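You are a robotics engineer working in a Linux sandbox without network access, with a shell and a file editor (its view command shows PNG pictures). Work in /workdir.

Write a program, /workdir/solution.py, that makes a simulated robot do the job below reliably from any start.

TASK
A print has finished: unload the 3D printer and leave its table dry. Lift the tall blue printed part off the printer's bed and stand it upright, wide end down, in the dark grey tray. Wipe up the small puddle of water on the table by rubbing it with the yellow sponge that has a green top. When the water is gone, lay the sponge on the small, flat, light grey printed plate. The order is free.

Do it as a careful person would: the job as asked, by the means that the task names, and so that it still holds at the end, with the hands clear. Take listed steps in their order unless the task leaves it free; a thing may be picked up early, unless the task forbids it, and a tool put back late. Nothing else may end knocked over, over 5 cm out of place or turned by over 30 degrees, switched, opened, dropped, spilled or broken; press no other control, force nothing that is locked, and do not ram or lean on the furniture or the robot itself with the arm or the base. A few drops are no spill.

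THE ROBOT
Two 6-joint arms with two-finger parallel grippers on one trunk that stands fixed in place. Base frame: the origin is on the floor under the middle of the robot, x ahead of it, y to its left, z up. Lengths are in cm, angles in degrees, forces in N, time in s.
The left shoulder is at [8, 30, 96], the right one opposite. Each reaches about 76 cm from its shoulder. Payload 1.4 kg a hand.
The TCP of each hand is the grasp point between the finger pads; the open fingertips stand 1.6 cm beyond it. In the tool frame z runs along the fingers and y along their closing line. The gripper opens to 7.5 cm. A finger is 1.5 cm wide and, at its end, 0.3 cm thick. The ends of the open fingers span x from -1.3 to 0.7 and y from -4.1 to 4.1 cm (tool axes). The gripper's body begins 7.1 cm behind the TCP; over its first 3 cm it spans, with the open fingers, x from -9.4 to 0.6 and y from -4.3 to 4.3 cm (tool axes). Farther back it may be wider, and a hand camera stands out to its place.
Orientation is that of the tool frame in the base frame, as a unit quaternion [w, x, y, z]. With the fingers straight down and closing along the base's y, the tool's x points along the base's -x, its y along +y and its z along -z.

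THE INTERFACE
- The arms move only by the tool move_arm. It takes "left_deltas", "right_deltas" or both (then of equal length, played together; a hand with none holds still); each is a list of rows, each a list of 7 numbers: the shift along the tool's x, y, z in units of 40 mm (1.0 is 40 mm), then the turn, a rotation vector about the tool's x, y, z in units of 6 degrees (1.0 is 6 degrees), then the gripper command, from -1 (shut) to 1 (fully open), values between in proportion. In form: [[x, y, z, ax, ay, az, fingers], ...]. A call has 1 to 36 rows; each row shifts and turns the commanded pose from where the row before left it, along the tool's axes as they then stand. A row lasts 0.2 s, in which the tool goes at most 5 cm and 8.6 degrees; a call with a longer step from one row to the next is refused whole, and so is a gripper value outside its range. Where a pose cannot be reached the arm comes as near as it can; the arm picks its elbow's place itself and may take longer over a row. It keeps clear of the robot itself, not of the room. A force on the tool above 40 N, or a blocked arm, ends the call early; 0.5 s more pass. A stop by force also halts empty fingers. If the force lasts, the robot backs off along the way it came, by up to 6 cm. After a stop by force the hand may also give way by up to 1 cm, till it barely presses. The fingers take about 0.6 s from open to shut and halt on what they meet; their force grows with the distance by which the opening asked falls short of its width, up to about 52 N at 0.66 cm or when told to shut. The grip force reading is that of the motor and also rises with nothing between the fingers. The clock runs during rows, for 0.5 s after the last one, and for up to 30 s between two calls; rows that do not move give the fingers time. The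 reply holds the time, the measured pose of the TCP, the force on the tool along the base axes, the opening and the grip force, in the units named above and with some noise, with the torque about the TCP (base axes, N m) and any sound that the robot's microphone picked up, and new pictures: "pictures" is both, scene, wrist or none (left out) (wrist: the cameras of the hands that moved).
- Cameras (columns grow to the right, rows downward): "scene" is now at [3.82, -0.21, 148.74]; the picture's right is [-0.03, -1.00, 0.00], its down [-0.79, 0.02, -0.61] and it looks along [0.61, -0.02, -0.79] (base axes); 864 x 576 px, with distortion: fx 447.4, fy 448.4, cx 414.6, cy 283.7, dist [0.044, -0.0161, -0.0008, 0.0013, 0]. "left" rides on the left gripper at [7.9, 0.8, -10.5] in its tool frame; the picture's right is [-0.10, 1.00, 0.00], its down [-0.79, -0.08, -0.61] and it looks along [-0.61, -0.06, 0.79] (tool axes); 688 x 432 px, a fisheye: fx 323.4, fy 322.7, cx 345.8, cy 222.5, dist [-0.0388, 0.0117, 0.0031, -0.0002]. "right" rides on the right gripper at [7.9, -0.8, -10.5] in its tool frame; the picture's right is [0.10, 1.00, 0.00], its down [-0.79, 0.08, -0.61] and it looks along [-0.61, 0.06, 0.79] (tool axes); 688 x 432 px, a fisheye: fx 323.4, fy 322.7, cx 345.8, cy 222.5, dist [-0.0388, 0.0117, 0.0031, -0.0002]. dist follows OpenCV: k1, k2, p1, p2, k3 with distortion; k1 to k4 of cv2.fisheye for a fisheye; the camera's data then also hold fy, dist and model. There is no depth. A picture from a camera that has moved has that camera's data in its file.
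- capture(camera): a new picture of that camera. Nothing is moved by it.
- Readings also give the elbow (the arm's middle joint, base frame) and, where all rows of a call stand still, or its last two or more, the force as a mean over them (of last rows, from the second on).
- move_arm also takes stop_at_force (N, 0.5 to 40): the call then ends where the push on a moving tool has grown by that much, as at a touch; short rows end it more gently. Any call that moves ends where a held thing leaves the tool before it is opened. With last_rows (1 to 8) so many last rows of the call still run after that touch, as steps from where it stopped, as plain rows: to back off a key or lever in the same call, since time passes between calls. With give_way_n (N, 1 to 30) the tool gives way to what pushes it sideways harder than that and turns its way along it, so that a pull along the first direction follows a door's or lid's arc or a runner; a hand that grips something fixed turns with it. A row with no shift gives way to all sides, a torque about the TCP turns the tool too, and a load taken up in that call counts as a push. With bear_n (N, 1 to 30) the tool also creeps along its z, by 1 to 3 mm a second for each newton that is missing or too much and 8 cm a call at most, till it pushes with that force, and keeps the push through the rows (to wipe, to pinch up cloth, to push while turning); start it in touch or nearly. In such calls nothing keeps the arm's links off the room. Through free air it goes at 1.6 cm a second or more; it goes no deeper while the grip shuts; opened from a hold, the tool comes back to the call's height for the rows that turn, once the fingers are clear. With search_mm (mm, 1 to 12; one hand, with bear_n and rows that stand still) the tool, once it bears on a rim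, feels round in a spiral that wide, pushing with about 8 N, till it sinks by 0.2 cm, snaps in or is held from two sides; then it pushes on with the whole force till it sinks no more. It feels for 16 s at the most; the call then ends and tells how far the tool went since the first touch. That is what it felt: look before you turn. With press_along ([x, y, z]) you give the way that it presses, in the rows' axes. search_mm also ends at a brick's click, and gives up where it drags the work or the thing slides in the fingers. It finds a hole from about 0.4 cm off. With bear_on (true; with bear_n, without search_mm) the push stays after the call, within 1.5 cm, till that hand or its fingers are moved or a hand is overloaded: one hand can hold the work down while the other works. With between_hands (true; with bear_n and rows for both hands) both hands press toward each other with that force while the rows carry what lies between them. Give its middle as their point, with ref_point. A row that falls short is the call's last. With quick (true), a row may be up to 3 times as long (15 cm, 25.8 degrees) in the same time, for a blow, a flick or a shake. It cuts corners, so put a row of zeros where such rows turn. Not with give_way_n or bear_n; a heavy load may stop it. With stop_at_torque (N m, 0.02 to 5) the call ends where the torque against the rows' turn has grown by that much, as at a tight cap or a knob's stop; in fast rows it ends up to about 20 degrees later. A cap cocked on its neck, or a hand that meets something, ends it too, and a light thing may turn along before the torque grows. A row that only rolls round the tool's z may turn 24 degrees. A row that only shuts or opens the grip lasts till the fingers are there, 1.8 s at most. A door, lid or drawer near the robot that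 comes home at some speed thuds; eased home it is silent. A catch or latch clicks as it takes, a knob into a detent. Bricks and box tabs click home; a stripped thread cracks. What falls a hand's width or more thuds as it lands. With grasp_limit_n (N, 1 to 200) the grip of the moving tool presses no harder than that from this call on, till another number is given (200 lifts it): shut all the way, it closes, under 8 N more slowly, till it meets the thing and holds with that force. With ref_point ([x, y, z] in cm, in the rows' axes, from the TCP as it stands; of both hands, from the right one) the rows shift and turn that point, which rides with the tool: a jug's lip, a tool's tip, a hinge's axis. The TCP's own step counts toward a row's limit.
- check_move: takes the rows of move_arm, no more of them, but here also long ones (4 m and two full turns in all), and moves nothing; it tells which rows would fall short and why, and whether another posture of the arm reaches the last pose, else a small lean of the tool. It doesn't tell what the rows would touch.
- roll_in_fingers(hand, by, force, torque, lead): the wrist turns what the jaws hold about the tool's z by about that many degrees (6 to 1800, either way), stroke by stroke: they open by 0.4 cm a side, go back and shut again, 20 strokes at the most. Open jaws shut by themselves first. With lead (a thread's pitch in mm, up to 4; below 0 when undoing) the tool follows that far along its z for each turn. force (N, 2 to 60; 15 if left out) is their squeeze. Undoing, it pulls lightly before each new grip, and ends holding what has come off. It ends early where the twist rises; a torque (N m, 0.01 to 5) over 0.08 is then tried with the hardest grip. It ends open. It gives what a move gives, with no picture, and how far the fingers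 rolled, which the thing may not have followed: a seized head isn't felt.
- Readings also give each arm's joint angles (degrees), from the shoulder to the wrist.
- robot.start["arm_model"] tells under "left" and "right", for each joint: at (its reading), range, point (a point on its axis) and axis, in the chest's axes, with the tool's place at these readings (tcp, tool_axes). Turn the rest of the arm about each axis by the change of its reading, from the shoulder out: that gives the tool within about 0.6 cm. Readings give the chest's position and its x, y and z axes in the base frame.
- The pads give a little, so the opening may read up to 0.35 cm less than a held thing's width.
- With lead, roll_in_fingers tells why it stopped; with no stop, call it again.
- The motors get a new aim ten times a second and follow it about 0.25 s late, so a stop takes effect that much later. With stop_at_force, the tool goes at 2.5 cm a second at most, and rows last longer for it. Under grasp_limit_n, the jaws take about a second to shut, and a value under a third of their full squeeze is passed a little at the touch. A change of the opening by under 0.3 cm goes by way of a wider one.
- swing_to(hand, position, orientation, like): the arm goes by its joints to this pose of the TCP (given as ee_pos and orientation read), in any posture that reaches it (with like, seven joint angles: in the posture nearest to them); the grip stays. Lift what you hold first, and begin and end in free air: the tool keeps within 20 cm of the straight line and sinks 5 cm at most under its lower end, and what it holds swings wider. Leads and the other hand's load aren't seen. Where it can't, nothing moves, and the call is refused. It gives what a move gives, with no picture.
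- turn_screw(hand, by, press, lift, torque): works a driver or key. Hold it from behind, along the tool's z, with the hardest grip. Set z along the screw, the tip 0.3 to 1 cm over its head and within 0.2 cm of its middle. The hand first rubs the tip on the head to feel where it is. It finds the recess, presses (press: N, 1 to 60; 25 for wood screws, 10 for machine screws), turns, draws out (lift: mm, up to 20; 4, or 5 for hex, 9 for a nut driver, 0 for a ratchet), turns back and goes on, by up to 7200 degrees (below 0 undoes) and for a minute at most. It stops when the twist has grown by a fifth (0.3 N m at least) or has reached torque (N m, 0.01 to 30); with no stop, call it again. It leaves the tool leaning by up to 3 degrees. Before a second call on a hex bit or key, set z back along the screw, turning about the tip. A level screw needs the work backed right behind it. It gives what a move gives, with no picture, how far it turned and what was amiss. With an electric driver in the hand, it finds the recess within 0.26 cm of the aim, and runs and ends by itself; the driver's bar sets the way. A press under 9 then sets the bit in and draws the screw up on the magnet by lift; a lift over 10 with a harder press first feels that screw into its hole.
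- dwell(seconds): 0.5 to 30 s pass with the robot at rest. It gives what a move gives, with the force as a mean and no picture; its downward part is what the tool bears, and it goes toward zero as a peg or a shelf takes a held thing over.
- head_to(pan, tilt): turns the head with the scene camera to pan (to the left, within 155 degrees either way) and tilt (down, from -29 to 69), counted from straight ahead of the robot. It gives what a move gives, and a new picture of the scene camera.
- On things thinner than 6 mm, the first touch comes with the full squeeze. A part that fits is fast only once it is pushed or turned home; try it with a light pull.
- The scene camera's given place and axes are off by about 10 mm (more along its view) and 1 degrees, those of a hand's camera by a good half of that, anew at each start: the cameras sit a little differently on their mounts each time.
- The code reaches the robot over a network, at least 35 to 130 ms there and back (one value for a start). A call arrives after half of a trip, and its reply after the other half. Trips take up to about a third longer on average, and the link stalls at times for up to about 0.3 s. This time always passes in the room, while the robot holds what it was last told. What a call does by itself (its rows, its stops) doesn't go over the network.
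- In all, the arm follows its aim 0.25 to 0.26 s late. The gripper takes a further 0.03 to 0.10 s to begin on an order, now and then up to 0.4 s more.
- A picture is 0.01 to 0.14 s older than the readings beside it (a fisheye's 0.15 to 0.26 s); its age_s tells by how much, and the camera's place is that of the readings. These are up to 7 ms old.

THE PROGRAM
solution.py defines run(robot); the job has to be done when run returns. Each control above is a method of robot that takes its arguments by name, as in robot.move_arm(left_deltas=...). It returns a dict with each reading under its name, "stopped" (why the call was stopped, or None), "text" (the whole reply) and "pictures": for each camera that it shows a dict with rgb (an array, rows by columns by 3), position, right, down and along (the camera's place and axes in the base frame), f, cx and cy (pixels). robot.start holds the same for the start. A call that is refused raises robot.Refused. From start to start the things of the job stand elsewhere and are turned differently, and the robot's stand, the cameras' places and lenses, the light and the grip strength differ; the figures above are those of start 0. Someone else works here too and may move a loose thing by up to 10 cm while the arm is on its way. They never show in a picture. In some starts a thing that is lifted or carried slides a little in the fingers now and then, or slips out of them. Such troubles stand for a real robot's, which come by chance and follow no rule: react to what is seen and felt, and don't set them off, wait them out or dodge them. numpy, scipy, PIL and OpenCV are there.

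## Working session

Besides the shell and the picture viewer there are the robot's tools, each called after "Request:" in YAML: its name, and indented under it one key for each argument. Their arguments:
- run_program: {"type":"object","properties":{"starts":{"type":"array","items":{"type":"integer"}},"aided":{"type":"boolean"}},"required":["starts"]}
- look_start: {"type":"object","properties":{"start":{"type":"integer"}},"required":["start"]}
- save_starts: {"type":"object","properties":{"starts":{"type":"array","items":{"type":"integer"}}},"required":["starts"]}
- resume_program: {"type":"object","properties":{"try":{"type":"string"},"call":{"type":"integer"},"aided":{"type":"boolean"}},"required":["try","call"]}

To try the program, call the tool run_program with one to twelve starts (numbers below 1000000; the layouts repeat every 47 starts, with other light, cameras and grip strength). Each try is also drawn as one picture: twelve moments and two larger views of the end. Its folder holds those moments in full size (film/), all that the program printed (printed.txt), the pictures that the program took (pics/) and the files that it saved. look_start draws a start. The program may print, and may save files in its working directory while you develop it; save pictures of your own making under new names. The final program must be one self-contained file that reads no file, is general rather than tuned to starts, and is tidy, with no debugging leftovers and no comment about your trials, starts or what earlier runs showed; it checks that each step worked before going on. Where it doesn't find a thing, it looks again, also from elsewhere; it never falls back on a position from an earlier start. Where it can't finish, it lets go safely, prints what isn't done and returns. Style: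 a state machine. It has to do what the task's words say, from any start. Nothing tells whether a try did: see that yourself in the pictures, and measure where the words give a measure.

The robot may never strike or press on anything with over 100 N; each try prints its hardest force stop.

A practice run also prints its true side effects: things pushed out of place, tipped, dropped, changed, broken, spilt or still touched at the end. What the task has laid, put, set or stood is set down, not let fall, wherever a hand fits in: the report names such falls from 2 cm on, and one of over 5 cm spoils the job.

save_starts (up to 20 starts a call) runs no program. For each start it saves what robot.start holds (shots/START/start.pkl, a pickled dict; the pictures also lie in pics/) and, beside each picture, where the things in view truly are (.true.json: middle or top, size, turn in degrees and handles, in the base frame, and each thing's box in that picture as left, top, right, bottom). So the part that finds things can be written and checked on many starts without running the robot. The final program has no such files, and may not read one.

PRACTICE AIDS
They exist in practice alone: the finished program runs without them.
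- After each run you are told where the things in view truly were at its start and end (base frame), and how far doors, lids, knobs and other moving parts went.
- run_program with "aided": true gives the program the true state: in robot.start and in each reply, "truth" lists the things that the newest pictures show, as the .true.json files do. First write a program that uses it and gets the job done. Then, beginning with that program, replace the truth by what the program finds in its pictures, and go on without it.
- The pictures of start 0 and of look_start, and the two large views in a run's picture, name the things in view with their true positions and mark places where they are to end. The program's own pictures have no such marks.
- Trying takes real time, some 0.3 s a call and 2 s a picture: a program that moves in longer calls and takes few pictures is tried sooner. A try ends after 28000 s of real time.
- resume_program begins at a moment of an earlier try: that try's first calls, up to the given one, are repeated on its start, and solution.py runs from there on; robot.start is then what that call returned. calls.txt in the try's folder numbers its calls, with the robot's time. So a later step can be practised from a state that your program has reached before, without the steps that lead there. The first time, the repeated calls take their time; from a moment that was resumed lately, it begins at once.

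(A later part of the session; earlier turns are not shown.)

Request:
run_program:
  starts: [3,5,7,13,20,26,33,41]
  aided: true

```text
start 3: the program ran to its end; ended at 313 s after 181 calls; force stops 0; side effects: blue part tipped; blue part was dropped, not set down; sponge was laid on the spill, not wiped over it; blue printed part was let fall 6 cm into its place; picture: runs/058_start3/film.png
truly, at the start (base frame, cm): blue printed part middle [81.0, 23.9, 105.8], turned -90.0 degrees; finished parts tray middle [65.2, 1.6, 91.4], turned 103.0 degrees; sponge middle [56.8, -45.2, 91.6]; grey printed plate middle [51.0, -5.2, 90.7], turned -86.0 degrees; hex key middle [65.0, 34.0, 90.2], turned -78.0 degrees; pliers middle [47.2, 59.9, 90.8], turned -90.0 degrees; scrap tub middle [68.0, -37.0, 93.5], turned -90.0 degrees; printed test cube middle [68.5, 51.0, 91.0], turned 21.0 degrees
truly, at the end (base frame, cm): blue printed part middle [70.0, 4.0, 94.3], turned -16.0 degrees; finished parts tray middle [65.2, 1.8, 91.4], turned 103.0 degrees; sponge middle [56.8, -45.2, 91.6]; grey printed plate middle [51.0, -5.2, 90.7], turned -86.0 degrees
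truly, parts that move: print bed slides from 0 (shut) to 170 (open) mm: 170 at the start, 170 to 170 on the way, 170 at the end; head cable chain slides from 0 (shut) to 55 (open) mm: 0 at the start, 0 to 0 on the way, 0 at the end; print key slides from 0 (shut) to 3 (open) mm: -0 at the start, -0 to -0 on the way, -0 at the end; heat key slides from 0 (shut) to 3 (open) mm: -0 at the start, -0 to -0 on the way, -0 at the end; printer gantry slides from 0 (shut) to 168 (open) mm: 0 at the start, 0 to 0.1 on the way, 0.1 at the end; bed key slides from 0 (shut) to 3 (open) mm: -0 at the start, -0 to -0 on the way, -0 at the end; printer power switch turns from -14 (shut) to 14 (open) degrees: 14 at the start, 14 to 14 on the way, 14 at the end; bed cable chain slides from 0 (shut) to 85 (open) mm: 85 at the start, 85 to 85 on the way, 85 at the end
blue p [ 1.1 -5.2  2.9] 84; sponge [40.3  3.   0.9] ; PREPARE SURVEY APPROACH_PART GRASP_PART LIFT_PART 
INJECT drop share 0.22 way 65
 
SET_PART failed: injected
 RECOVER SURVEY 
[[57.0, 13.9, 96.9] tilt 0]
 APPROACH_PART GRASP_PART LIFT_PART SET_PART 
SET_PART failed: the part came to rest above the tray's floor
 RECOVER SET_PART 
SET_PART failed: the part came to rest above the tray's floor
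 RECOVER SET_PART 
SET_PART failed: the part came to rest above the tray's floor
 RECOVER SET_PART 
SET_PART failed: the left arm stopped: stopped in row 4 (left hand): the held thing left the tool; the commanded pose is now the measured one
 RECOVER SURVEY 
[[60.3, 11.6, 94.6] tilt 81]
 PICK_UP_PART TURN_PART PUT_DOWN SURVEY 
[[48.4, 20.1, 92.4] tilt 97]
 PICK_UP_PART TURN_PART SET_PART 
SET_PART failed: the left arm stopped: stopped in row 17 (left hand): the held thing left the tool; the commanded pose is now the measured one
 RECOVER SURVEY 
The blue part has fallen over where the hand cannot get at it.
 
[[70.0, 4.0, 94.3] tilt 84]
 
Not done: the blue part does not stand in the tray; the table is still wet; the sponge does not lie on the plate.

start 5: the program ran to its end; ended at 126 s after 79 calls; force stops 0; side effects: sponge was laid on the spill, not wiped over it; picture: runs/058_start5/film.png
truly, at the start (base frame, cm): blue printed part middle [76.0, 33.9, 105.8], turned -90.0 degrees; finished parts tray middle [58.6, 26.1, 91.4], turned -108.0 degrees; sponge middle [48.4, -37.6, 91.6]; grey printed plate middle [40.4, 3.0, 90.7], turned -174.0 degrees; hex key middle [60.0, 44.0, 90.2], turned -78.0 degrees; bed cleaner spray trigger middle [60.5, -56.7, 108.0], turned to -0.0 degrees (shut 0.0, open 20.0); bed cleaner spray middle [62.0, -54.0, 101.2], turned 60.0 degrees; pliers middle [42.2, 69.9, 90.8], turned -90.0 degrees; heat key middle [70.4, 9.3, 103.0], slid to -0.0 (shut 0.0, open 0.3)
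truly, at the end (base frame, cm): blue printed part middle [59.7, 26.0, 97.3], turned -117.0 degrees; finished parts tray middle [58.7, 26.1, 91.4], turned -108.0 degrees; sponge middle [48.4, -37.6, 91.6]; grey printed plate middle [40.4, 3.0, 90.7], turned -174.0 degrees; pliers middle [42.2, 69.9, 90.8], turned -90.0 degrees; bed cleaner spray trigger middle [60.5, -56.7, 108.0], turned to -0.0 degrees (shut 0.0, open 20.0); bed cleaner spray middle [62.0, -54.0, 101.2], turned 60.0 degrees; hex key middle [60.0, 44.0, 90.2], turned -78.0 degrees; printed gear middle [60.0, 70.0, 90.8], turned -90.0 degrees
truly, parts that move: bed cleaner spray trigger turns from 0 (shut) to 20 (open) degrees: -0 at the start, -0 to -0 on the way, -0 at the end; heat key slides from 0 (shut) to 3 (open) mm: -0 at the start, -0 to -0 on the way, -0 at the end; print key slides from 0 (shut) to 3 (open) mm: -0 at the start, -0 to -0 on the way, -0 at the end; bed key slides from 0 (shut) to 3 (open) mm: -0 at the start, -0 to -0 on the way, -0 at the end; printer power switch turns from -14 (shut) to 14 (open) degrees: 14 at the start, 14 to 14 on the way, 14 at the end; print bed slides from 0 (shut) to 170 (open) mm: 170 at the start, 170 to 170 on the way, 170 at the end; head cable chain slides from 0 (shut) to 55 (open) mm: 0 at the start, 0 to 0 on the way, 0 at the end; stop key slides from 0 (shut) to 3 (open) mm: -0 at the start, -0 to -0 on the way, -0 at the end
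blue p [-0.2  1.   5.9] 0; sponge [-3.7 41.2  0.9] ; PREPARE SURVEY APPROACH_PART GRASP_PART LIFT_PART 
INJECT drop share 0.32 way 323
 
SET_PART failed: injected
 RECOVER SURVEY 
[[51.0, 34.1, 96.9] tilt 0]
 APPROACH_PART GRASP_PART LIFT_PART SET_PART SURVEY 
[[59.7, 26.0, 97.3] tilt 0]
 
Not done: the table is still wet; the sponge does not lie on the plate.

start 7: the program ran to its end; ended at 68 s after 39 calls; force stops 0; side effects: blue part tipped; blue part was dropped, not set down; sponge was laid on the spill, not wiped over it; blue printed part was let fall 7 cm into its place; picture: runs/058_start7/film.png
truly, at the start (base frame, cm): blue printed part middle [76.0, 23.9, 105.8], turned -90.0 degrees; finished parts tray middle [58.4, 7.3, 91.4], turned 76.0 degrees; sponge middle [48.6, -37.0, 91.6]; grey printed plate middle [35.8, -19.0, 90.7], turned 37.0 degrees; hex key middle [60.0, 34.0, 90.2], turned -78.0 degrees; pliers middle [42.2, 59.9, 90.8], turned -90.0 degrees; printed test cube middle [63.5, 51.0, 91.0], turned 21.0 degrees; scrap tub middle [63.0, -37.0, 93.5], turned -90.0 degrees; bed cleaner spray trigger middle [60.5, -66.7, 108.0], turned to -0.0 degrees (shut 0.0, open 20.0); bed cleaner spray middle [62.0, -64.0, 101.2], turned 60.0 degrees; printed gear middle [60.0, 60.0, 90.8], turned -90.0 degrees
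truly, at the end (base frame, cm): blue printed part middle [66.4, 33.5, 92.4], turned 13.0 degrees; finished parts tray middle [58.4, 7.3, 91.4], turned 76.0 degrees; sponge middle [48.6, -37.0, 91.6]; grey printed plate middle [35.8, -19.0, 90.7], turned 37.0 degrees; pliers middle [42.2, 59.9, 90.8], turned -90.0 degrees; bed cleaner spray trigger middle [60.5, -66.7, 108.0], turned to -0.0 degrees (shut 0.0, open 20.0); bed cleaner spray middle [62.0, -64.0, 101.2], turned 60.0 degrees; printed gear middle [60.0, 60.0, 90.8], turned -90.0 degrees
truly, parts that move: bed cleaner spray trigger turns from 0 (shut) to 20 (open) degrees: -0 at the start, -0 to -0 on the way, -0 at the end; print bed slides from 0 (shut) to 170 (open) mm: 170 at the start, 170 to 170 on the way, 170 at the end; head cable chain slides from 0 (shut) to 55 (open) mm: 0 at the start, 0 to 0 on the way, 0 at the end; print key slides from 0 (shut) to 3 (open) mm: -0 at the start, -0 to -0 on the way, -0 at the end; heat key slides from 0 (shut) to 3 (open) mm: -0 at the start, -0 to -0 on the way, -0 at the end; bed key slides from 0 (shut) to 3 (open) mm: -0 at the start, -0 to -0 on the way, -0 at the end; printer gantry slides from 0 (shut) to 168 (open) mm: 0 at the start, 0 to 0.1 on the way, 0.1 at the end; printer power switch turns from -14 (shut) to 14 (open) degrees: 14 at the start, 14 to 14 on the way, 14 at the end
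blue p [27.4 -1.4  1. ] 97; sponge [ -0.6 -22.1   0.9] ; PREPARE SURVEY APPROACH_PART GRASP_PART LIFT_PART 
INJECT drop share 0.52 way 140
 
SET_PART failed: injected
 RECOVER SURVEY 
The blue part has fallen over where the hand cannot get at it.
 
[[66.4, 33.5, 92.4] tilt 97]
 
Not done: the blue part does not stand in the tray; the table is still wet; the sponge does not lie on the plate.

start 13: the program ran to its end; ended at 181 s after 103 calls; force stops 0; side effects: sponge was laid on the spill, not wiped over it; picture: runs/058_start13/film.png
truly, at the start (base frame, cm): blue printed part middle [76.0, 23.9, 105.8], turned -90.0 degrees; finished parts tray middle [60.4, 7.4, 91.4], turned 97.0 degrees; sponge middle [50.4, -39.8, 91.6]; grey printed plate middle [40.7, -9.6, 90.7], turned -43.0 degrees; hex key middle [60.0, 34.0, 90.2], turned -78.0 degrees; pliers middle [42.2, 59.9, 90.8], turned -90.0 degrees; printed test cube middle [63.5, 51.0, 91.0], turned 21.0 degrees; scrap tub middle [63.0, -37.0, 93.5], turned -90.0 degrees; bed cleaner spray trigger middle [60.5, -66.7, 108.0], turned to -0.0 degrees (shut 0.0, open 20.0); bed cleaner spray middle [62.0, -64.0, 101.2], turned 60.0 degrees; printed gear middle [60.0, 60.0, 90.8], turned -90.0 degrees
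truly, at the end (base frame, cm): blue printed part middle [62.5, 7.7, 97.3], turned 19.0 degrees; finished parts tray middle [60.4, 7.4, 91.4], turned 97.0 degrees; sponge middle [50.4, -39.8, 91.6]; grey printed plate middle [40.7, -9.6, 90.7], turned -43.0 degrees; pliers middle [42.2, 59.9, 90.8], turned -90.0 degrees; printed gear middle [60.0, 60.0, 90.8], turned -90.0 degrees; bed cleaner spray trigger middle [60.5, -66.7, 108.0], turned to -0.0 degrees (shut 0.0, open 20.0); bed cleaner spray middle [62.0, -64.0, 101.2], turned 60.0 degrees; printed test cube middle [63.5, 51.0, 91.0], turned 21.0 degrees; failed print middle [59.1, 77.2, 91.3], turned -16.0 degrees
truly, parts that move: bed cleaner spray trigger turns from 0 (shut) to 20 (open) degrees: -0 at the start, -0 to -0 on the way, -0 at the end; print bed slides from 0 (shut) to 170 (open) mm: 170 at the start, 170 to 170 on the way, 170 at the end; head cable chain slides from 0 (shut) to 55 (open) mm: 0 at the start, 0 to 0 on the way, 0 at the end; print key slides from 0 (shut) to 3 (open) mm: -0 at the start, -0 to -0 on the way, -0 at the end; heat key slides from 0 (shut) to 3 (open) mm: -0 at the start, -0 to -0 on the way, -0 at the end; printer gantry slides from 0 (shut) to 168 (open) mm: 0 at the start, 0 to 0.1 on the way, 0.1 at the end; bed key slides from 0 (shut) to 3 (open) mm: -0 at the start, -0 to -0 on the way, -0 at the end; bed cable chain slides from 0 (shut) to 85 (open) mm: 85 at the start, 85 to 85 on the way, 85 at the end
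blue p [ 0.  -2.1  5.9] 0; sponge [ 27.7 -15.5   0.9] ; PREPARE SURVEY APPROACH_PART GRASP_PART LIFT_PART 
INJECT drop share 0.28 way 195
 
SET_PART failed: injected
 RECOVER SURVEY 
[[54.2, 19.8, 92.4] tilt 97]
 PICK_UP_PART TURN_PART PUT_DOWN SURVEY 
[[39.8, 22.9, 92.4] tilt 97]
 PICK_UP_PART TURN_PART SET_PART SURVEY 
[[62.5, 7.7, 97.3] tilt 0]
 
Not done: the table is still wet; the sponge does not lie on the plate.

start 20: the program ran to its end; ended at 133 s after 81 calls; force stops 0; side effects: sponge was laid on the spill, not wiped over it; picture: runs/058_start20/film.png
truly, at the start (base frame, cm): blue printed part middle [81.0, 28.9, 105.8], turned -90.0 degrees; finished parts tray middle [62.0, 14.1, 91.4], turned 166.0 degrees; sponge middle [56.2, -34.3, 91.6]; grey printed plate middle [42.5, -0.9, 90.7], turned 24.0 degrees; hex key middle [65.0, 39.0, 90.2], turned -78.0 degrees; scrap tub middle [68.0, -32.0, 93.5], turned -90.0 degrees; pliers middle [47.2, 64.9, 90.8], turned -90.0 degrees
truly, at the end (base frame, cm): blue printed part middle [62.8, 14.3, 97.3], turned -116.0 degrees; finished parts tray middle [62.0, 14.1, 91.4], turned 167.0 degrees; sponge middle [56.2, -34.3, 91.6]; grey printed plate middle [42.5, -0.9, 90.7], turned 24.0 degrees; pliers middle [47.2, 64.9, 90.8], turned -90.0 degrees; bed cleaner spray trigger middle [65.5, -61.7, 108.0], turned to -0.0 degrees (shut 0.0, open 20.0)
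truly, parts that move: bed cleaner spray trigger turns from 0 (shut) to 20 (open) degrees: -0 at the start, -0 to -0 on the way, -0 at the end; print bed slides from 0 (shut) to 170 (open) mm: 170 at the start, 170 to 170 on the way, 170 at the end; head cable chain slides from 0 (shut) to 55 (open) mm: 0 at the start, 0 to 0 on the way, 0 at the end; print key slides from 0 (shut) to 3 (open) mm: -0 at the start, -0 to -0 on the way, -0 at the end; heat key slides from 0 (shut) to 3 (open) mm: -0 at the start, -0 to -0 on the way, -0 at the end; bed key slides from 0 (shut) to 3 (open) mm: -0 at the start, -0 to -0 on the way, -0 at the end; printer gantry slides from 0 (shut) to 168 (open) mm: 0 at the start, 0 to 0.1 on the way, 0.1 at the end; printer power switch turns from -14 (shut) to 14 (open) degrees: 14 at the start, 14 to 14 on the way, 14 at the end
blue p [-0.7 -0.4  5.9] 0; sponge [ -1.1 -36.1   0.9] ; PREPARE SURVEY APPROACH_PART GRASP_PART LIFT_PART 
INJECT drop share 0.47 way 185
 
SET_PART failed: injected
 RECOVER SURVEY 
[[67.1, 27.5, 96.9] tilt 0]
 APPROACH_PART GRASP_PART LIFT_PART SET_PART SURVEY 
[[62.8, 14.3, 97.3] tilt 0]
 
Not done: the table is still wet; the sponge does not lie on the plate.

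start 26: the program ran to its end; ended at 82 s after 44 calls; force stops 0; side effects: blue part tipped; blue part was dropped, not set down; sponge was laid on the spill, not wiped over it; blue printed part was let fall 7 cm into its place; picture: runs/058_start26/film.png
truly, at the start (base frame, cm): blue printed part middle [81.0, 23.9, 105.8], turned -90.0 degrees; finished parts tray middle [67.1, 2.6, 91.4], turned 89.0 degrees; sponge middle [46.6, -32.9, 91.6]; grey printed plate middle [52.0, -6.6, 90.7], turned 113.0 degrees; hex key middle [65.0, 34.0, 90.2], turned -78.0 degrees; pliers middle [47.2, 59.9, 90.8], turned -90.0 degrees; scrap tub middle [68.0, -37.0, 93.5], turned -90.0 degrees; printed test cube middle [68.5, 51.0, 91.0], turned 21.0 degrees
truly, at the end (base frame, cm): blue printed part middle [66.8, 0.8, 92.8], turned 157.0 degrees; finished parts tray middle [67.1, 2.5, 91.4], turned 89.0 degrees; sponge middle [46.6, -32.9, 91.6]; grey printed plate middle [52.0, -6.6, 90.7], turned 113.0 degrees; pliers middle [47.2, 59.9, 90.8], turned -90.0 degrees
truly, parts that move: print bed slides from 0 (shut) to 170 (open) mm: 170 at the start, 170 to 170 on the way, 170 at the end; head cable chain slides from 0 (shut) to 55 (open) mm: 0 at the start, 0 to 0 on the way, 0 at the end; print key slides from 0 (shut) to 3 (open) mm: -0 at the start, -0 to -0 on the way, -0 at the end; heat key slides from 0 (shut) to 3 (open) mm: -0 at the start, -0 to -0 on the way, -0 at the end; bed key slides from 0 (shut) to 3 (open) mm: -0 at the start, -0 to -0 on the way, -0 at the end; printer gantry slides from 0 (shut) to 168 (open) mm: 0 at the start, 0 to 0.1 on the way, 0.1 at the end; printer power switch turns from -14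 (shut) to 14 (open) degrees: 14 at the start, 14 to 14 on the way, 14 at the end; stop key slides from 0 (shut) to 3 (open) mm: -0 at the start, -0 to -0 on the way, -0 at the end
blue p [-1.7  0.3  1.4] 97; sponge [-22.1  15.2   0.9] ; PREPARE SURVEY APPROACH_PART GRASP_PART LIFT_PART 
INJECT drop share 0.38 way 101
 
SET_PART failed: injected
 RECOVER SURVEY 
The blue part has fallen over where the hand cannot get at it.
 
[[66.8, 0.8, 92.8] tilt 97]
 
Not done: the blue part does not stand in the tray; the table is still wet; the sponge does not lie on the plate.

start 33: the program ran to its end; ended at 172 s after 99 calls; force stops 0; side effects: sponge was laid on the spill, not wiped over it; picture: runs/058_start33/film.png
truly, at the start (base frame, cm): blue printed part middle [76.0, 43.9, 105.8], turned -90.0 degrees; finished parts tray middle [57.4, 23.3, 91.4], turned 170.0 degrees; sponge middle [43.3, -18.1, 91.6]; grey printed plate middle [38.3, 8.4, 90.7], turned 19.0 degrees; bed cleaner spray trigger middle [60.5, -46.7, 108.0], turned to -0.0 degrees (shut 0.0, open 20.0); bed cleaner spray middle [62.0, -44.0, 101.2], turned 60.0 degrees; hex key middle [60.0, 54.0, 90.2], turned -78.0 degrees; heat key middle [70.4, 19.3, 103.0], slid to -0.0 (shut 0.0, open 0.3); print key middle [70.4, 19.3, 106.1], slid to -0.0 (shut 0.0, open 0.3); bed key middle [70.4, 19.3, 99.9], slid to -0.0 (shut 0.0, open 0.3); printer power switch middle [70.2, 19.3, 96.7], turned to 14.0 degrees (shut -14.0, open 14.0); feed key middle [70.4, 15.7, 103.0], slid to -0.0 (shut 0.0, open 0.3); stop key middle [70.4, 15.7, 106.1], slid to -0.0 (shut 0.0, open 0.3); home key middle [70.4, 15.7, 99.9], slid to -0.0 (shut 0.0, open 0.3)
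truly, at the end (base frame, cm): blue printed part middle [55.4, 24.4, 97.3], turned -116.0 degrees; finished parts tray middle [57.4, 23.3, 91.4], turned 170.0 degrees; sponge middle [43.3, -18.1, 91.6]; grey printed plate middle [38.3, 8.4, 90.7], turned 19.0 degrees; bed cleaner spray trigger middle [60.5, -46.7, 108.0], turned to -0.0 degrees (shut 0.0, open 20.0); hex key middle [60.0, 54.0, 90.2], turned -78.0 degrees; bed cleaner spray middle [62.0, -44.0, 101.2], turned 60.0 degrees
truly, parts that move: bed cleaner spray trigger turns from 0 (shut) to 20 (open) degrees: -0 at the start, -0 to -0 on the way, -0 at the end; heat key slides from 0 (shut) to 3 (open) mm: -0 at the start, -0 to -0 on the way, -0 at the end; print key slides from 0 (shut) to 3 (open) mm: -0 at the start, -0 to -0 on the way, -0 at the end; bed key slides from 0 (shut) to 3 (open) mm: -0 at the start, -0 to -0 on the way, -0 at the end; printer power switch turns from -14 (shut) to 14 (open) degrees: 14 at the start, 14 to 14 on the way, 14 at the end; feed key slides from 0 (shut) to 3 (open) mm: -0 at the start, -0 to -0 on the way, -0 at the end; stop key slides from 0 (shut) to 3 (open) mm: -0 at the start, -0 to -0 on the way, -0 at the end; home key slides from 0 (shut) to 3 (open) mm: -0 at the start, -0 to -0 on the way, -0 at the end
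blue p [ 2.2 -0.7  5.9] 0; sponge [ -3.9 -26.7   0.9] ; PREPARE SURVEY APPROACH_PART GRASP_PART LIFT_PART 
INJECT drop share 0.22 way 4
 
SET_PART failed: injected
 RECOVER SURVEY 
[[60.3, 37.7, 92.4] tilt 97]
 PICK_UP_PART TURN_PART PUT_DOWN SURVEY 
[[37.3, 35.2, 92.4] tilt 97]
 PICK_UP_PART TURN_PART SET_PART SURVEY 
[[55.4, 24.4, 97.3] tilt 0]
 
Not done: the table is still wet; the sponge does not lie on the plate.

start 41: the program ran to its end; ended at 153 s after 105 calls; force stops 0; side effects: sponge was laid on the spill, not wiped over it; picture: runs/058_start41/film.png
truly, at the start (base frame, cm): blue printed part middle [81.0, 28.9, 105.8], turned -90.0 degrees; finished parts tray middle [61.4, 14.6, 91.4], turned 71.0 degrees; sponge middle [41.3, -19.2, 91.6]; grey printed plate middle [39.8, 10.2, 90.7], turned -165.0 degrees; scrap tub middle [68.0, -32.0, 93.5], turned -90.0 degrees; hex key middle [65.0, 39.0, 90.2], turned -78.0 degrees; pliers middle [47.2, 64.9, 90.8], turned -90.0 degrees
truly, at the end (base frame, cm): blue printed part middle [61.6, 14.5, 97.3], turned -144.0 degrees; finished parts tray middle [61.4, 14.6, 91.4], turned 71.0 degrees; sponge middle [41.3, -19.2, 91.6]; grey printed plate middle [39.8, 10.2, 90.7], turned -165.0 degrees; pliers middle [47.2, 64.9, 90.8], turned -90.0 degrees; bed cleaner spray trigger middle [65.5, -61.7, 108.0], turned to -0.0 degrees (shut 0.0, open 20.0)
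truly, parts that move: bed cleaner spray trigger turns from 0 (shut) to 20 (open) degrees: -0 at the start, -0 to -0 on the way, -0 at the end; print bed slides from 0 (shut) to 170 (open) mm: 170 at the start, 170 to 170 on the way, 170 at the end; head cable chain slides from 0 (shut) to 55 (open) mm: 0 at the start, 0 to 0 on the way, 0 at the end; print key slides from 0 (shut) to 3 (open) mm: -0 at the start, -0 to -0 on the way, -0 at the end; heat key slides from 0 (shut) to 3 (open) mm: -0 at the start, -0 to -0 on the way, -0 at the end; bed key slides from 0 (shut) to 3 (open) mm: -0 at the start, -0 to -0 on the way, -0 at the end; printer gantry slides from 0 (shut) to 168 (open) mm: 0 at the start, 0 to 0.1 on the way, 0.1 at the end; printer power switch turns from -14 (shut) to 14 (open) degrees: 14 at the start, 14 to 14 on the way, 14 at the end
blue p [-0.  -0.2  5.9] 0; sponge [ 6.2 28.8  0.9] ; PREPARE SURVEY APPROACH_PART GRASP_PART LIFT_PART 
INJECT drop share 0.41 way 226
 
SET_PART failed: injected
 RECOVER SURVEY 
[[66.8, 29.1, 96.9] tilt 0]
 APPROACH_PART GRASP_PART LIFT_PART REGRIP_PART GRASP_PART LIFT_PART SET_PART SURVEY 
[[61.6, 14.5, 97.3] tilt 0]
 
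Not done: the table is still wet; the sponge does not lie on the plate.
```

```bash
cd /workdir/dev; cp final_v5.py ../solution.py; sed -n '/INJECT/,$p' ../runs/058_start3/trace.txt | cut -c1-175 | head -210
```

```text
INJECT drop share 0.22 way 65
  #35 t=66.2 l n=12 d=7.5 at=[ 62.05  20.26 105.51] hd=-5 lean=86.2 w=2.98 F=[3.8, -0.5, -1.1]  
  #36 t=67.9 l n=4 d=0.0 at=[ 62.04  20.1  105.76] hd=-6 lean=86.9 w=7.49 F=[4.8, -0.5, -2.0]  
  #37 t=69.9 l n=7 d=2.9 at=[ 61.58  19.99 109.86] hd=-11 lean=71.4 w=7.49 F=[-7.7, 2.1, -3.7]  
SET_PART failed: injected
== RECOVER
  #38 t=71.8 l n=6 d=0.0 at=[ 61.56  20.03 109.94] hd=-11 lean=71.4 w=7.49 F=[-5.2, 0.9, -2.7]  
  #39 t=73.6 r n=6 d=0.0 at=[ 21.38 -55.93 103.06] hd=-59 lean=20.0 w=7.49 F=[-0.6, 1.6, -1.3]  
  #40 t=75.0 l n=4 d=0.0 at=[ 61.57  20.02 109.95] hd=-11 lean=71.4 w=7.49 F=[-6.0, 1.3, -1.8]  
  #41 t=77.1 l n=7 d=11.0 at=[ 51.16  21.86 109.94] hd=-11 lean=71.0 w=7.49 F=[5.4, -0.4, 2.7]  
  #42 t=79.2 l n=7 d=21.3 at=[ 34.17  33.06 103.16] hd=0 lean=40.0 w=7.49 F=[4.2, 1.0, 3.8]  
== SURVEY
  #43 t=81.8 l n=9 d=25.3 at=[ 20.63  55.92 102.73] hd=59 lean=19.6 w=7.49 F=[-1.9, -4.8, -6.0]  
  #44 t=83.0 head_to {'pan': 0, 'tilt': 47}
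    fit blue part head: mid [56.83 15.24 96.9 ] yaw -0 tilt [ 0. -0.] agr 0.86/1.00 truth [57.0, 13.9, 96.9] -91.0 0
    fit blue part head: NONE of 30 truth [57.0, 13.9, 96.9] -91.0 0
    fit sponge head: mid [ 57.04 -43.17  91.6 ] yaw -177 tilt [-0. -0.] agr 0.91/1.00 truth [56.8, -45.2, 91.6]  
    fit tray head: mid [65.43  3.2  91.4 ] yaw 103 tilt [-0.  0.] agr 0.89/1.00 truth [65.2, 1.6, 91.4] 103.0 0
    fit plate head: mid [50.95 -3.87 90.7 ] yaw 94 tilt [0. 0.] agr 0.93/1.00 truth [51.0, -5.2, 90.7] -86.0 0
    water (array([ 56.99, -18.49,  90.  ]), 24.125) ['the blue part does not stand in the tray', 'the table is still wet', 'the sponge does not lie on the plate'] headcorr [0.
[[57.0, 13.9, 96.9] tilt 0]
== APPROACH_PART
  #45 t=87.8 l n=9 d=25.4 at=[ 34.07  33.13 102.93] hd=0 lean=39.8 w=7.49 F=[0.9, 0.3, 2.4]  
  #46 t=89.7 l n=6 d=14.7 at=[ 40.7   20.18 101.26] hd=-16 lean=72.0 w=7.49 F=[-3.0, 2.9, 0.5]  
  #47 t=90.5 l n=1 d=0.0 at=[ 40.68  20.13 101.23] hd=-16 lean=72.0 w=7.49 F=[-0.4, 1.0, 2.3] PIC 
    fit blue part hand: mid [57.56 14.01 96.65] yaw 0 tilt [-3.4 -0.3] agr 0.92/1.00 truth [57.0, 13.9, 96.9] -91.0 0
  #48 t=94.1 l n=13 d=9.9 at=[49.46 16.76 99.75] hd=-17 lean=71.0 w=7.49 F=[-4.1, 2.3, -0.5]  
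  #49 t=95.1 l n=2 d=0.9 at=[ 50.13  16.56 100.83] hd=-17 lean=72.5 w=7.49 F=[-2.9, 0.2, 0.7]  
  #50 t=95.9 l n=1 d=0.0 at=[ 50.13  16.58 100.84] hd=-17 lean=72.5 w=7.49 F=[-2.0, -0.2, -0.6] PIC 
    fit blue part hand: mid [56.47 14.17 96.41] yaw -0 tilt [-0.7  7.3] agr 0.92/1.00 truth [57.0, 13.9, 96.9] -91.0 0
  #51 t=98.0 l n=6 d=4.2 at=[ 54.    15.08 101.77] hd=-17 lean=73.0 w=7.49 F=[-5.1, 1.8, -1.6]  
  #52 t=98.9 l n=1 d=0.0 at=[ 54.    15.08 101.79] hd=-17 lean=73.0 w=7.49 F=[-3.8, 2.5, -1.8] PIC 
    fit blue part hand: mid [56.81 13.63 96.54] yaw -0 tilt [-1.4  6. ] agr 0.92/1.00 truth [57.0, 13.9, 96.9] -91.0 0
    held at [12.41 -0.29 -2.54] lean 99.1
== GRASP_PART
  #53 t=102.3 l n=13 d=3.7 at=[ 57.31  13.94 101.11] hd=-17 lean=71.9 w=7.49 F=[-3.9, 2.4, -0.6]  
  #54 t=103.2 l n=1 d=0.0 at=[ 57.31  13.94 101.12] hd=-17 lean=71.9 w=7.49 F=[-4.2, 1.5, -0.7] PIC 
    fit blue part hand: mid [56.75 13.53 96.5 ] yaw -0 tilt [0.1 7.2] agr 0.93/1.00 truth [57.0, 13.9, 96.9] -91.0 0
  #55 t=106.1 l n=8 d=0.0 at=[ 57.41  13.87 101.25] hd=-18 lean=72.2 w=3.07 F=[-3.5, 1.2, 0.4]  
    held at [11.28 -0.81  2.38] lean 78.8
== LIFT_PART
  #56 t=108.3 l n=8 d=6.0 at=[ 56.62  14.14 105.09] hd=-17 lean=75.4 w=3.04 F=[4.3, -0.6, -1.9]  
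  #57 t=109.1 l n=1 d=0.0 at=[ 56.63  14.14 105.09] hd=-17 lean=75.4 w=3.04 F=[1.8, 0.1, -2.8] PIC 
    fit blue part hand: mid [56.35 14.13 99.64] yaw 0 tilt [-1.   3.1] agr 0.94/0.67 truth [56.4, 14.6, 97.8] -82.0 2
  #58 t=110.9 l n=5 d=3.7 at=[ 55.84  14.44 108.89] hd=-17 lean=79.7 w=3.04 F=[2.3, -0.8, -2.2]  
  #59 t=111.7 l n=1 d=0.0 at=[ 55.84  14.44 108.89] hd=-17 lean=79.7 w=3.04 F=[2.0, -0.2, -2.3] PIC 
    fit blue part hand: mid [ 56.03  14.23 103.07] yaw 0 tilt [-2.7 -2. ] agr 0.95/0.69 truth [56.2, 14.7, 101.7] -82.0 6
    held at [12.41 -0.29  2.83] lean 77.0
== SET_PART
  #60 t=112.7 l n=1 d=0.0 at=[ 55.84  14.44 108.89] hd=-17 lean=79.7 w=3.04 F=[2.4, -0.2, -2.0] PIC 
    fit blue part hand: mid [ 55.93  14.26 102.9 ] yaw 0 tilt [-2.7 -3.9] agr 0.94/0.69 truth [56.2, 14.6, 101.7] -82.0 6
  #61 t=113.9 head_to {'pan': 0, 'tilt': 47}
    fit foot of the blue part head: mid [55.19 15.5  97.05] yaw 0 tilt [-2.7 -3.9] agr 0.82/0.59 truth [56.2, 14.6, 101.7] -82.0 6
    fit tray head: mid [66.56  1.51 91.4 ] yaw 104 tilt [-0.  0.] agr 0.89/1.00 truth [65.2, 1.6, 91.4] 103.0 0
  #62 t=116.9 l n=9 d=15.1 at=[ 66.73   4.31 110.61] hd=-23 lean=69.8 w=3.04 F=[-12.8, 5.4, -6.7]  
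  #63 t=118.8 l n=6 d=0.0 at=[ 66.74   4.31 110.66] hd=-23 lean=70.0 w=3.04 F=[-7.8, 2.9, -4.0]  
  #64 t=120.1 l n=3 d=2.0 at=[ 66.93   4.16 108.88] hd=-23 lean=68.2 w=3.04 F=[-10.5, 4.7, -4.4]  
  #65 t=121.9 l n=6 d=0.0 at=[ 66.93   4.16 108.9 ] hd=-23 lean=68.3 w=3.04 F=[-6.5, 2.5, -3.3]  
  #66 t=122.8 l n=1 d=0.0 at=[ 66.93   4.16 108.89] hd=-23 lean=68.3 w=3.04 F=[-5.7, 2.1, -2.3] PIC 
    fit blue part hand: mid [ 65.92   4.55 102.72] yaw -6 tilt [1.7 6.4] agr 0.95/0.70 truth [66.2, 5.0, 101.7] -88.0 6
  #67 t=124.0 head_to {'pan': 0, 'tilt': 47}
    fit foot of the blue part head: mid [65.07  5.29 96.9 ] yaw -6 tilt [1.7 6.4] agr 0.91/0.65 truth [66.2, 5.0, 101.7] -88.0 6
    fit tray head: mid [66.6   1.18 91.4 ] yaw 104 tilt [-0.  0.] agr 0.89/0.80 truth [65.2, 1.6, 91.4] 103.0 0
    touch_down to [ 66.06   3.58 102.98]
  #68 t=125.5 l n=2 d=1.0 at=[ 66.46   3.57 107.47] hd=-24 lean=66.5 w=3.04 F=[14.5, -5.6, 4.5]  
  #69 t=127.3 l n=6 d=0.0 at=[ 66.46   3.58 107.34] hd=-24 lean=66.4 w=3.04 F=[7.3, -3.0, 1.2]  
  #70 t=128.6 l n=3 d=1.7 at=[ 65.97   3.49 108.42] hd=-24 lean=67.0 w=3.04 F=[1.0, 0.7, -3.9]  
  #71 t=130.4 l n=6 d=0.0 at=[ 65.96   3.48 108.46] hd=-24 lean=67.0 w=3.04 F=[3.0, -0.7, -0.6]  
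  #72 t=131.8 l n=4 d=3.0 at=[ 65.9    3.4  105.71] hd=-24 lean=67.0 w=3.04 F=[8.9, -3.2, 1.2]  
  #73 t=132.7 l n=1 d=0.6 at=[ 65.9    3.43 105.19] hd=-24 lean=67.2 w=3.04 F=[8.2, -3.1, 1.6]  
  #74 t=133.5 l n=1 d=0.6 at=[ 66.05   3.52 105.03] hd=-24 lean=67.9 w=3.04 F=[14.0, -6.4, 4.0]  
  #75 t=134.3 l n=1 d=0.6 at=[ 66.15   3.36 104.91] hd=-24 lean=68.8 w=3.04 F=[7.1, -3.3, 1.4]  
  #76 t=135.2 l n=1 d=0.6 at=[ 66.23   3.32 104.87] hd=-24 lean=69.7 w=3.04 F=[6.6, -3.3, 2.9]  
    touch 1.89 above expected, height_error -0.43
  #77 t=136.7 l n=4 d=6.0 at=[ 65.76   3.53 110.99] hd=-24 lean=69.2 w=3.04 F=[8.1, -2.6, 3.0]  
  #78 t=138.5 l n=6 d=0.0 at=[ 65.77   3.54 110.95] hd=-24 lean=69.1 w=3.04 F=[1.0, -0.3, 0.9]  
SET_PART failed: the part came to rest above the tray's floor
== RECOVER
  #79 t=140.3 l n=6 d=0.0 at=[ 65.79   3.54 110.93] hd=-24 lean=69.1 w=3.04 F=[1.5, -0.2, 0.2]  
  #80 t=142.2 r n=6 d=0.0 at=[ 21.39 -55.99 103.06] hd=-59 lean=19.9 w=7.49 F=[-0.4, 0.7, 0.4]  
== SET_PART
  #81 t=143.0 l n=1 d=0.0 at=[ 65.79   3.54 110.91] hd=-24 lean=69.1 w=3.04 F=[0.7, -0.7, 0.2] PIC 
    fit blue part hand: mid [ 64.78   3.87 104.74] yaw -7 tilt [1.2 5.7] agr 0.95/0.70 truth [65.1, 4.3, 103.7] -89.0 6
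  #82 t=144.3 head_to {'pan': 0, 'tilt': 47}
    fit foot of the blue part head: mid [63.99  4.07 98.9 ] yaw -7 tilt [1.2 5.7] agr 0.91/0.65 truth [65.1, 4.3, 103.6] -89.0 6
    fit tray head: mid [66.66  1.26 91.4 ] yaw 104 tilt [0. 0.] agr 0.90/0.82 truth [65.2, 1.6, 91.4] 103.0 0
    touch_down to [ 66.2    3.67 102.97]
  #83 t=146.0 l n=3 d=2.0 at=[ 66.16   3.53 109.17] hd=-24 lean=68.0 w=3.04 F=[8.4, -4.4, 3.1]  
  #84 t=147.8 l n=6 d=0.0 at=[ 66.14   3.52 109.08] hd=-24 lean=67.9 w=3.04 F=[-2.5, 1.5, -1.7]  
  #85 t=149.2 l n=4 d=3.0 at=[ 66.44   3.43 104.99] hd=-24 lean=66.9 w=3.04 F=[8.5, -3.9, 1.8]  
  #86 t=150.1 l n=1 d=0.6 at=[ 66.58   3.39 104.93] hd=-24 lean=67.8 w=3.04 F=[9.4, -4.1, 3.3]  
  #87 t=150.9 l n=1 d=0.6 at=[ 66.58   3.39 104.92] hd=-24 lean=68.7 w=3.04 F=[11.0, -4.8, 4.1]  
  #88 t=151.8 l n=1 d=0.6 at=[ 66.77   3.27 104.83] hd=-24 lean=69.5 w=3.04 F=[8.7, -3.4, 3.9]  
    touch 1.86 above expected, height_error -0.43
  #89 t=153.2 l n=4 d=5.8 at=[ 65.81   3.7  110.01] hd=-24 lean=67.9 w=3.04 F=[-12.9, 5.6, -7.2]  
  #90 t=155.0 l n=6 d=0.0 at=[ 65.82   3.74 110.04] hd=-24 lean=67.8 w=3.04 F=[-8.5, 3.6, -4.8]  
SET_PART failed: the part came to rest above the tray's floor
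== RECOVER
  #91 t=156.8 l n=6 d=0.0 at=[ 65.83   3.74 110.05] hd=-24 lean=67.8 w=3.04 F=[-8.4, 3.2, -4.5]  
  #92 t=158.7 r n=6 d=0.0 at=[ 21.4  -55.98 103.06] hd=-59 lean=19.9 w=7.49 F=[-0.1, 0.5, -0.4]  
== SET_PART
  #93 t=159.5 l n=1 d=0.0 at=[ 65.84   3.74 110.06] hd=-24 lean=68.0 w=3.04 F=[-7.5, 2.7, -5.1] PIC 
    fit blue part hand: mid [ 64.73   4.15 103.76] yaw -7 tilt [1.4 6.1] agr 0.95/0.71 truth [64.9, 4.4, 102.8] -89.0 7
  #94 t=160.8 head_to {'pan': 0, 'tilt': 47}
    fit foot of the blue part head: mid [64.02  4.32 97.93] yaw -7 tilt [1.4 6.1] agr 0.91/0.64 truth [64.9, 4.4, 102.8] -89.0 7
    fit tray head: mid [66.6   1.41 91.4 ] yaw 104 tilt [0. 0.] agr 0.89/0.78 truth [65.2, 1.6, 91.4] 103.0 0
    touch_down to [ 66.2    3.77 103.1 ]
  #95 t=162.2 l n=2 d=1.0 at=[ 66.19   3.66 109.39] hd=-24 lean=67.3 w=3.04 F=[-0.8, 0.1, 0.6]  
  #96 t=164.1 l n=6 d=0.0 at=[ 66.22   3.66 109.32] hd=-24 lean=67.2 w=3.04 F=[-6.4, 1.3, -2.2]  
  #97 t=165.5 l n=4 d=3.0 at=[ 66.69   3.48 105.05] hd=-24 lean=66.3 w=3.04 F=[15.0, -7.0, 5.2]  
  #98 t=166.3 l n=1 d=0.6 at=[ 66.75   3.46 104.99] hd=-24 lean=67.1 w=3.04 F=[13.5, -5.9, 4.1]  
  #99 t=167.3 l n=1 d=0.6 at=[ 66.74   3.36 104.88] hd=-24 lean=67.8 w=3.04 F=[-1.0, 0.3, -0.8]  
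  #100 t=168.2 l n=1 d=0.6 at=[ 66.95   3.34 104.9 ] hd=-24 lean=68.7 w=3.04 F=[11.4, -5.7, 4.4]  
    touch 1.80 above expected, height_error -0.43
  #101 t=169.6 l n=4 d=5.6 at=[ 65.69   3.84 109.99] hd=-24 lean=67.4 w=3.04 F=[-10.8, 4.9, -5.3]  
  #102 t=171.4 l n=6 d=0.0 at=[ 65.69   3.84 110.02] hd=-24 lean=67.4 w=3.04 F=[-7.2, 3.2, -3.7]  
SET_PART failed: the part came to rest above the tray's floor
== RECOVER
  #103 t=173.2 l n=6 d=0.0 at=[ 65.69   3.84 110.02] hd=-24 lean=67.4 w=3.04 F=[-7.1, 2.6, -4.2]  
  #104 t=175.1 r n=6 d=0.0 at=[ 21.4  -55.98 103.06] hd=-59 lean=19.9 w=7.49 F=[-0.3, 0.8, 0.7]  
== SET_PART
  #105 t=175.9 l n=1 d=0.0 at=[ 65.7    3.84 110.02] hd=-24 lean=67.4 w=3.04 F=[-6.3, 2.5, -4.1] PIC 
    fit blue part hand: mid [ 64.55   4.28 103.85] yaw -6 tilt [1.7 6.8] agr 0.95/0.70 truth [64.7, 4.6, 102.8] -89.0 7
  #106 t=177.1 head_to {'pan': 0, 'tilt': 47}
    fit foot of the blue part head: mid [63.62  4.67 98.03] yaw -6 tilt [1.7 6.8] agr 0.91/0.66 truth [64.7, 4.6, 102.8] -89.0 7
    fit tray head: mid [66.67  1.33 91.4 ] yaw 104 tilt [0. 0.] agr 0.89/0.79 truth [65.2, 1.6, 91.4] 103.0 0
    touch_down to [ 66.23   3.69 102.99]
  #107 t=178.7 l n=2 d=1.2 at=[ 66.06   3.65 108.98] hd=-24 lean=66.9 w=3.04 F=[-12.2, 6.3, -5.5]  
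  #108 t=180.5 l n=6 d=0.0 at=[ 66.14   3.7  108.89] hd=-24 lean=66.8 w=3.04 F=[-5.4, 2.5, -2.1]  
  #109 t=181.9 l n=4 d=3.0 at=[ 66.58   3.57 104.98] hd=-24 lean=66.5 w=3.04 F=[8.6, -4.8, 2.7]  
  #110 t=182.8 l n=1 d=0.6 at=[ 66.67   3.53 104.91] hd=-24 lean=67.4 w=3.04 F=[7.8, -3.5, 3.8]  
  #111 t=183.7 l n=1 d=0.6 at=[ 66.72   3.48 104.91] hd=-24 lean=68.3 w=3.04 F=[13.0, -6.2, 5.0]  
  #112 t=184.5 l n=1 d=0.6 at=[ 66.93   3.4  104.85] hd=-24 lean=69.3 w=3.04 F=[9.1, -4.3, 4.7]  
    touch 1.86 above expected, height_error -0.43
  #113 t=186.4 l n=4 d=5.7 at=[ 66.07   3.76 110.18] hd=-24 lean=68.2 w=0.0 F=[0.3, -0.1, 0.1]  stopped in row 4 (left hand): the held thing left the tool; the commanded pose 
SET_PART failed: the left arm stopped: stopped in row 4 (left hand): the held thing left the tool; the commanded pose is now the measured one
== RECOVER
  #114 t=188.2 l n=6 d=0.0 at=[ 66.07   3.76 110.18] hd=-24 lean=68.2 w=0.0 F=[0.4, 0.1, -0.6]  
  #115 t=190.1 r n=6 d=0.0 at=[ 21.42 -55.98 103.06] hd=-59 lean=19.9 w=7.49 F=[-0.6, 1.0, -0.7]  
  #116 t=191.9 l n=4 d=0.0 at=[ 66.08   3.77 110.17] hd=-24 lean=68.2 w=7.49 F=[-0.8, -0.7, 0.5]  
  #117 t=193.9 l n=7 d=11.0 at=[ 56.17   8.15 109.79] hd=-24 lean=67.4 w=7.49 F=[7.7, -2.8, 3.7]  
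  #118 t=196.7 l n=11 d=33.5 at=[ 34.34  33.13 103.44] hd=-0 lean=41.1 w=7.49 F=[3.3, -1.1, 2.1]  
== SURVEY
  #119 t=199.2 l n=9 d=25.3 at=[ 20.67  55.61 102.74] hd=59 lean=19.8 w=7.49 F=[-1.8, -3.8, -3.6]  
  #120 t=200.3 head_to {'pan': 0, 'tilt': 47}
    fit blue part head: NONE of 3 truth [60.3, 11.6, 94.6] -156.0 81
    fit blue part head: mid [63.69 11.4  92.42] yaw -91 tilt [-97.2   1.5] agr 0.89/1.00 truth [60.3, 11.6, 94.6] -156.0 81
    fit sponge head: mid [ 58.05 -45.68  91.6 ] yaw -176 tilt [-0. -0.] agr 0.89/1.00 truth [56.8, -45.2, 91.6]  
    fit tray head: mid [66.59  1.46 91.4 ] yaw 104 tilt [-0.  0.] agr 0.88/0.80 truth [65.2, 1.8, 91.4] 103.0 0
    fit plate head: mid [51.96 -5.55 90.7 ] yaw 94 tilt [0. 0.] agr 0.94/1.00 truth [51.0, -5.2, 90.7] -86.0 0
    plan h11.6 hd-62 rho-65 roll20 lee2.5 dir89
    water (array([ 58.05, -20.53,  90.  ]), 23.8125) ['the blue part does not stand in the tray', 'the table is still wet', 'the sponge does not lie on the plate'] headcorr [ 
[[60.3, 11.6, 94.6] tilt 81]
== PICK_UP_PART
    plan h11.6 hd-62 rho-65 roll20 lee2.5 dir89
  #121 t=206.0 l n=9 d=25.1 at=[ 34.03  33.44 103.12] hd=1 lean=39.7 w=7.49 F=[3.9, 2.2, 3.0]  
  #122 t=207.7 l n=4 d=0.0 at=[ 34.03  33.42 103.06] hd=1 lean=39.6 w=5.79 F=[1.5, 1.8, 2.8]  
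  #123 t=210.7 l n=12 d=25.3 at=[ 58.73  22.77 102.17] hd=-75 lean=36.6 w=5.79 F=[-9.4, 0.0, -4.7]  
  #124 t=211.6 l n=1 d=0.0 at=[ 58.78  22.76 102.19] hd=-75 lean=36.6 w=5.79 F=[-7.0, 0.5, -3.4] PIC 
    part [60.3, 11.6, 94.6] -156.0 81 gf 0.0
    fit blue part hand: mid [60.57 11.61 94.32] yaw 105 tilt [-76.6 -23.5] agr 0.95/0.97 truth [60.3, 11.6, 94.6] -156.0 81
  #125 t=213.7 l n=6 d=4.2 at=[56.95 19.19 99.92] hd=-77 lean=37.0 w=5.79 F=[10.8, -0.2, 3.5]  
  #126 t=214.7 l n=2 d=0.9 at=[ 56.74  19.31 100.75] hd=-76 lean=37.1 w=5.79 F=[10.8, -0.2, 3.4]  
  #127 t=215.5 l n=1 d=0.0 at=[ 56.74  19.31 100.76] hd=-76 lean=37.1 w=5.79 F=[6.6, 0.7, 1.0] PIC 
    part [60.3, 11.6, 94.6] -156.0 81 gf 0.1
    fit blue part hand: mid [60.49 11.59 94.26] yaw 100 tilt [-76.5 -24.6] agr 0.95/1.00 truth [60.3, 11.6, 94.6] -156.0 81
  #128 t=217.3 l n=4 d=3.0 at=[ 57.78  17.85 100.02] hd=-76 lean=37.7 w=5.79 F=[-1.2, 1.5, 1.9]  
  #129 t=218.3 l n=2 d=1.5 at=[57.85 17.64 98.4 ] hd=-76 lean=37.2 w=5.79 F=[1.7, 0.3, 2.5]  
  #130 t=219.7 l n=4 d=2.9 at=[58.65 16.31 95.63] hd=-76 lean=36.5 w=5.79 F=[-5.8, 1.0, -0.1]  
  #131 t=220.6 l n=1 d=0.7 at=[59.25 16.24 96.12] hd=-76 lean=37.0 w=5.79 F=[-10.1, 1.9, -2.7]  
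  #132 t=223.0 l n=8 d=0.0 at=[59.25 16.21 96.14] hd=-76 lean=37.0 w=3.07 F=[-6.2, 2.0, 0.3]  
  #133 t=226.1 l n=12 d=8.5 at=[ 56.81  19.21 101.91] hd=-76 lean=35.4 w=3.07 F=[-4.5, 0.2, -5.3]  
    held at [-7.47 -0.    9.37] lean -42.8
== TURN_PART
    held at [-7.47 -0.    9.37] lean -42.8
== PUT_DOWN
  #134 t=228.6 l n=7 d=12.3 at=[ 46.34  25.33 101.88] hd=-67 lean=54.6 w=3.07 F=[5.4, 1.2, 2.0]  
    touch_down to [46.   25.   95.42]
  #135 t=229.5 l n=1 d=0.7 at=[ 45.81  25.03 101.44] hd=-67 lean=54.5 w=3.07 F=[-1.9, 0.0, -1.4]  
  #136 t=231.0 l n=4 d=3.0 at=[45.75 25.   98.69] hd=-67 lean=54.6 w=3.07 F=[3.1, 2.1, 1.5]  
  #137 t=231.8 l n=1 d=0.6 at=[45.74 24.87 98.21] hd=-67 lean=54.6 w=3.07 F=[3.1, 0.7, 0.7]  
  #138 t=232.6 l n=1 d=0.6 at=[45.77 24.88 97.75] hd=-67 lean=54.7 w=3.07 F=[2.6, 1.4, 1.5]  
  #139 t=233.5 l n=1 d=0.6 at=[45.76 24.9  97.27] hd=-67 lean=54.7 w=3.07 F=[3.9, 1.4, 0.7]  
  #140 t=234.3 l n=1 d=0.6 at=[45.82 24.81 96.8 ] hd=-67 lean=54.7 w=3.07 F=[0.2, 1.2, 0.9]  
  #141 t=235.1 l n=1 d=0.6 at=[45.76 24.78 96.2 ] hd=-67 lean=54.8 w=3.07 F=[0.2, 0.5, 1.9]  
  #142 t=236.0 l n=1 d=0.6 at=[45.84 24.79 95.56] hd=-67 lean=54.8 w=3.07 F=[-1.2, 0.9, 1.5]  
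  #143 t=236.8 l n=1 d=0.6 at=[45.81 24.78 94.87] hd=-67 lean=54.8 w=3.07 F=[-0.1, 0.9, 1.3]  
  #144 t=237.6 l n=1 d=0.6 at=[45.86 24.81 94.28] hd=-67 lean=54.8 w=3.07 F=[-0.1, 0.5, 1.0]  
  #145 t=238.6 l n=1 d=0.6 at=[45.87 24.82 93.72] hd=-67 lean=54.8 w=3.07 F=[0.1, 1.2, 0.8]  
  #146 t=239.4 l n=1 d=0.6 at=[45.86 24.81 93.23] hd=-67 lean=54.8 w=3.07 F=[0.0, 0.4, 1.1]  
  #147 t=240.2 l n=1 d=0.6 at=[45.92 24.8  92.59] hd=-67 lean=54.8 w=3.07 F=[0.0, 1.2, 1.5]  
  #148 t=241.1 l n=1 d=0.6 at=[46.17 24.72 92.5 ] hd=-67 lean=55.4 w=3.07 F=[0.3, 1.8, 4.7]  
  #149 t=241.9 l n=1 d=0.6 at=[46.41 24.58 92.48] hd=-68 lean=56.4 w=3.07 F=[0.5, 0.7, 3.8]  
    touch -2.94 above expected, height_error 3.23
  #150 t=242.7 l n=1 d=0.0 at=[46.41 24.58 92.48] hd=-68 lean=56.3 w=3.04 F=[1.3, 0.4, 4.9] PIC 
    release [48.3, 19.6, 92.9] 102 hand [46.41 24.58 92.48] hd -68
  #151 t=244.4 l n=4 d=0.0 at=[46.2  24.53 91.98] hd=-68 lean=56.4 w=4.06 F=[-0.2, -0.7, 2.2]  
  #152 t=246.0 l n=4 d=0.0 at=[46.16 24.49 91.71] hd=-68 lean=56.2 w=7.46 F=[-1.5, 0.5, 0.5]  
  #153 t=248.2 l n=8 d=12.5 at=[41.65 34.65 97.21] hd=-68 lean=55.4 w=7.46 F=[-3.5, -4.3, -2.2]  
  #154 t=249.5 l n=3 d=4.8 at=[ 41.56  34.77 101.63] hd=-68 lean=55.3 w=7.46 F=[-3.1, -2.7, -2.1]  
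  #155 t=252.1 l n=10 d=7.4 at=[ 34.43  33.01 103.36] hd=0 lean=41.0 w=7.46 F=[0.1, 1.3, -1.7]  
    held at [-7.47 -0.    9.37] lean -42.8
== SURVEY
  #156 t=254.6 l n=9 d=25.5 at=[ 20.62  55.61 102.9 ] hd=59 lean=20.0 w=7.46 F=[-2.5, -5.8, -4.0]  
  #157 t=255.7 head_to {'pan': 0, 'tilt': 47}
    fit blue part head: NONE of 3 truth [48.4, 20.1, 92.4] -177.0 97
    fit blue part head: mid [49.24 19.86 92.42] yaw -70 tilt [-91.6 -32.6] agr 0.88/1.00 truth [48.4, 20.1, 92.4] -177.0 97
    fit sponge head: mid [ 58.05 -45.69  91.6 ] yaw -176 tilt [-0. -0.] agr 0.90/1.00 truth [56.8, -45.2, 91.6]  
    fit tray head: mid [66.61  1.43 91.4 ] yaw 104 tilt [-0.  0.] agr 0.90/1.00 truth [65.2, 1.8, 91.4] 103.0 0
    fit plate head: mid [51.96 -5.55 90.7 ] yaw 94 tilt [0. 0.] agr 0.93/1.00 truth [51.0, -5.2, 90.7] -86.0 0
```

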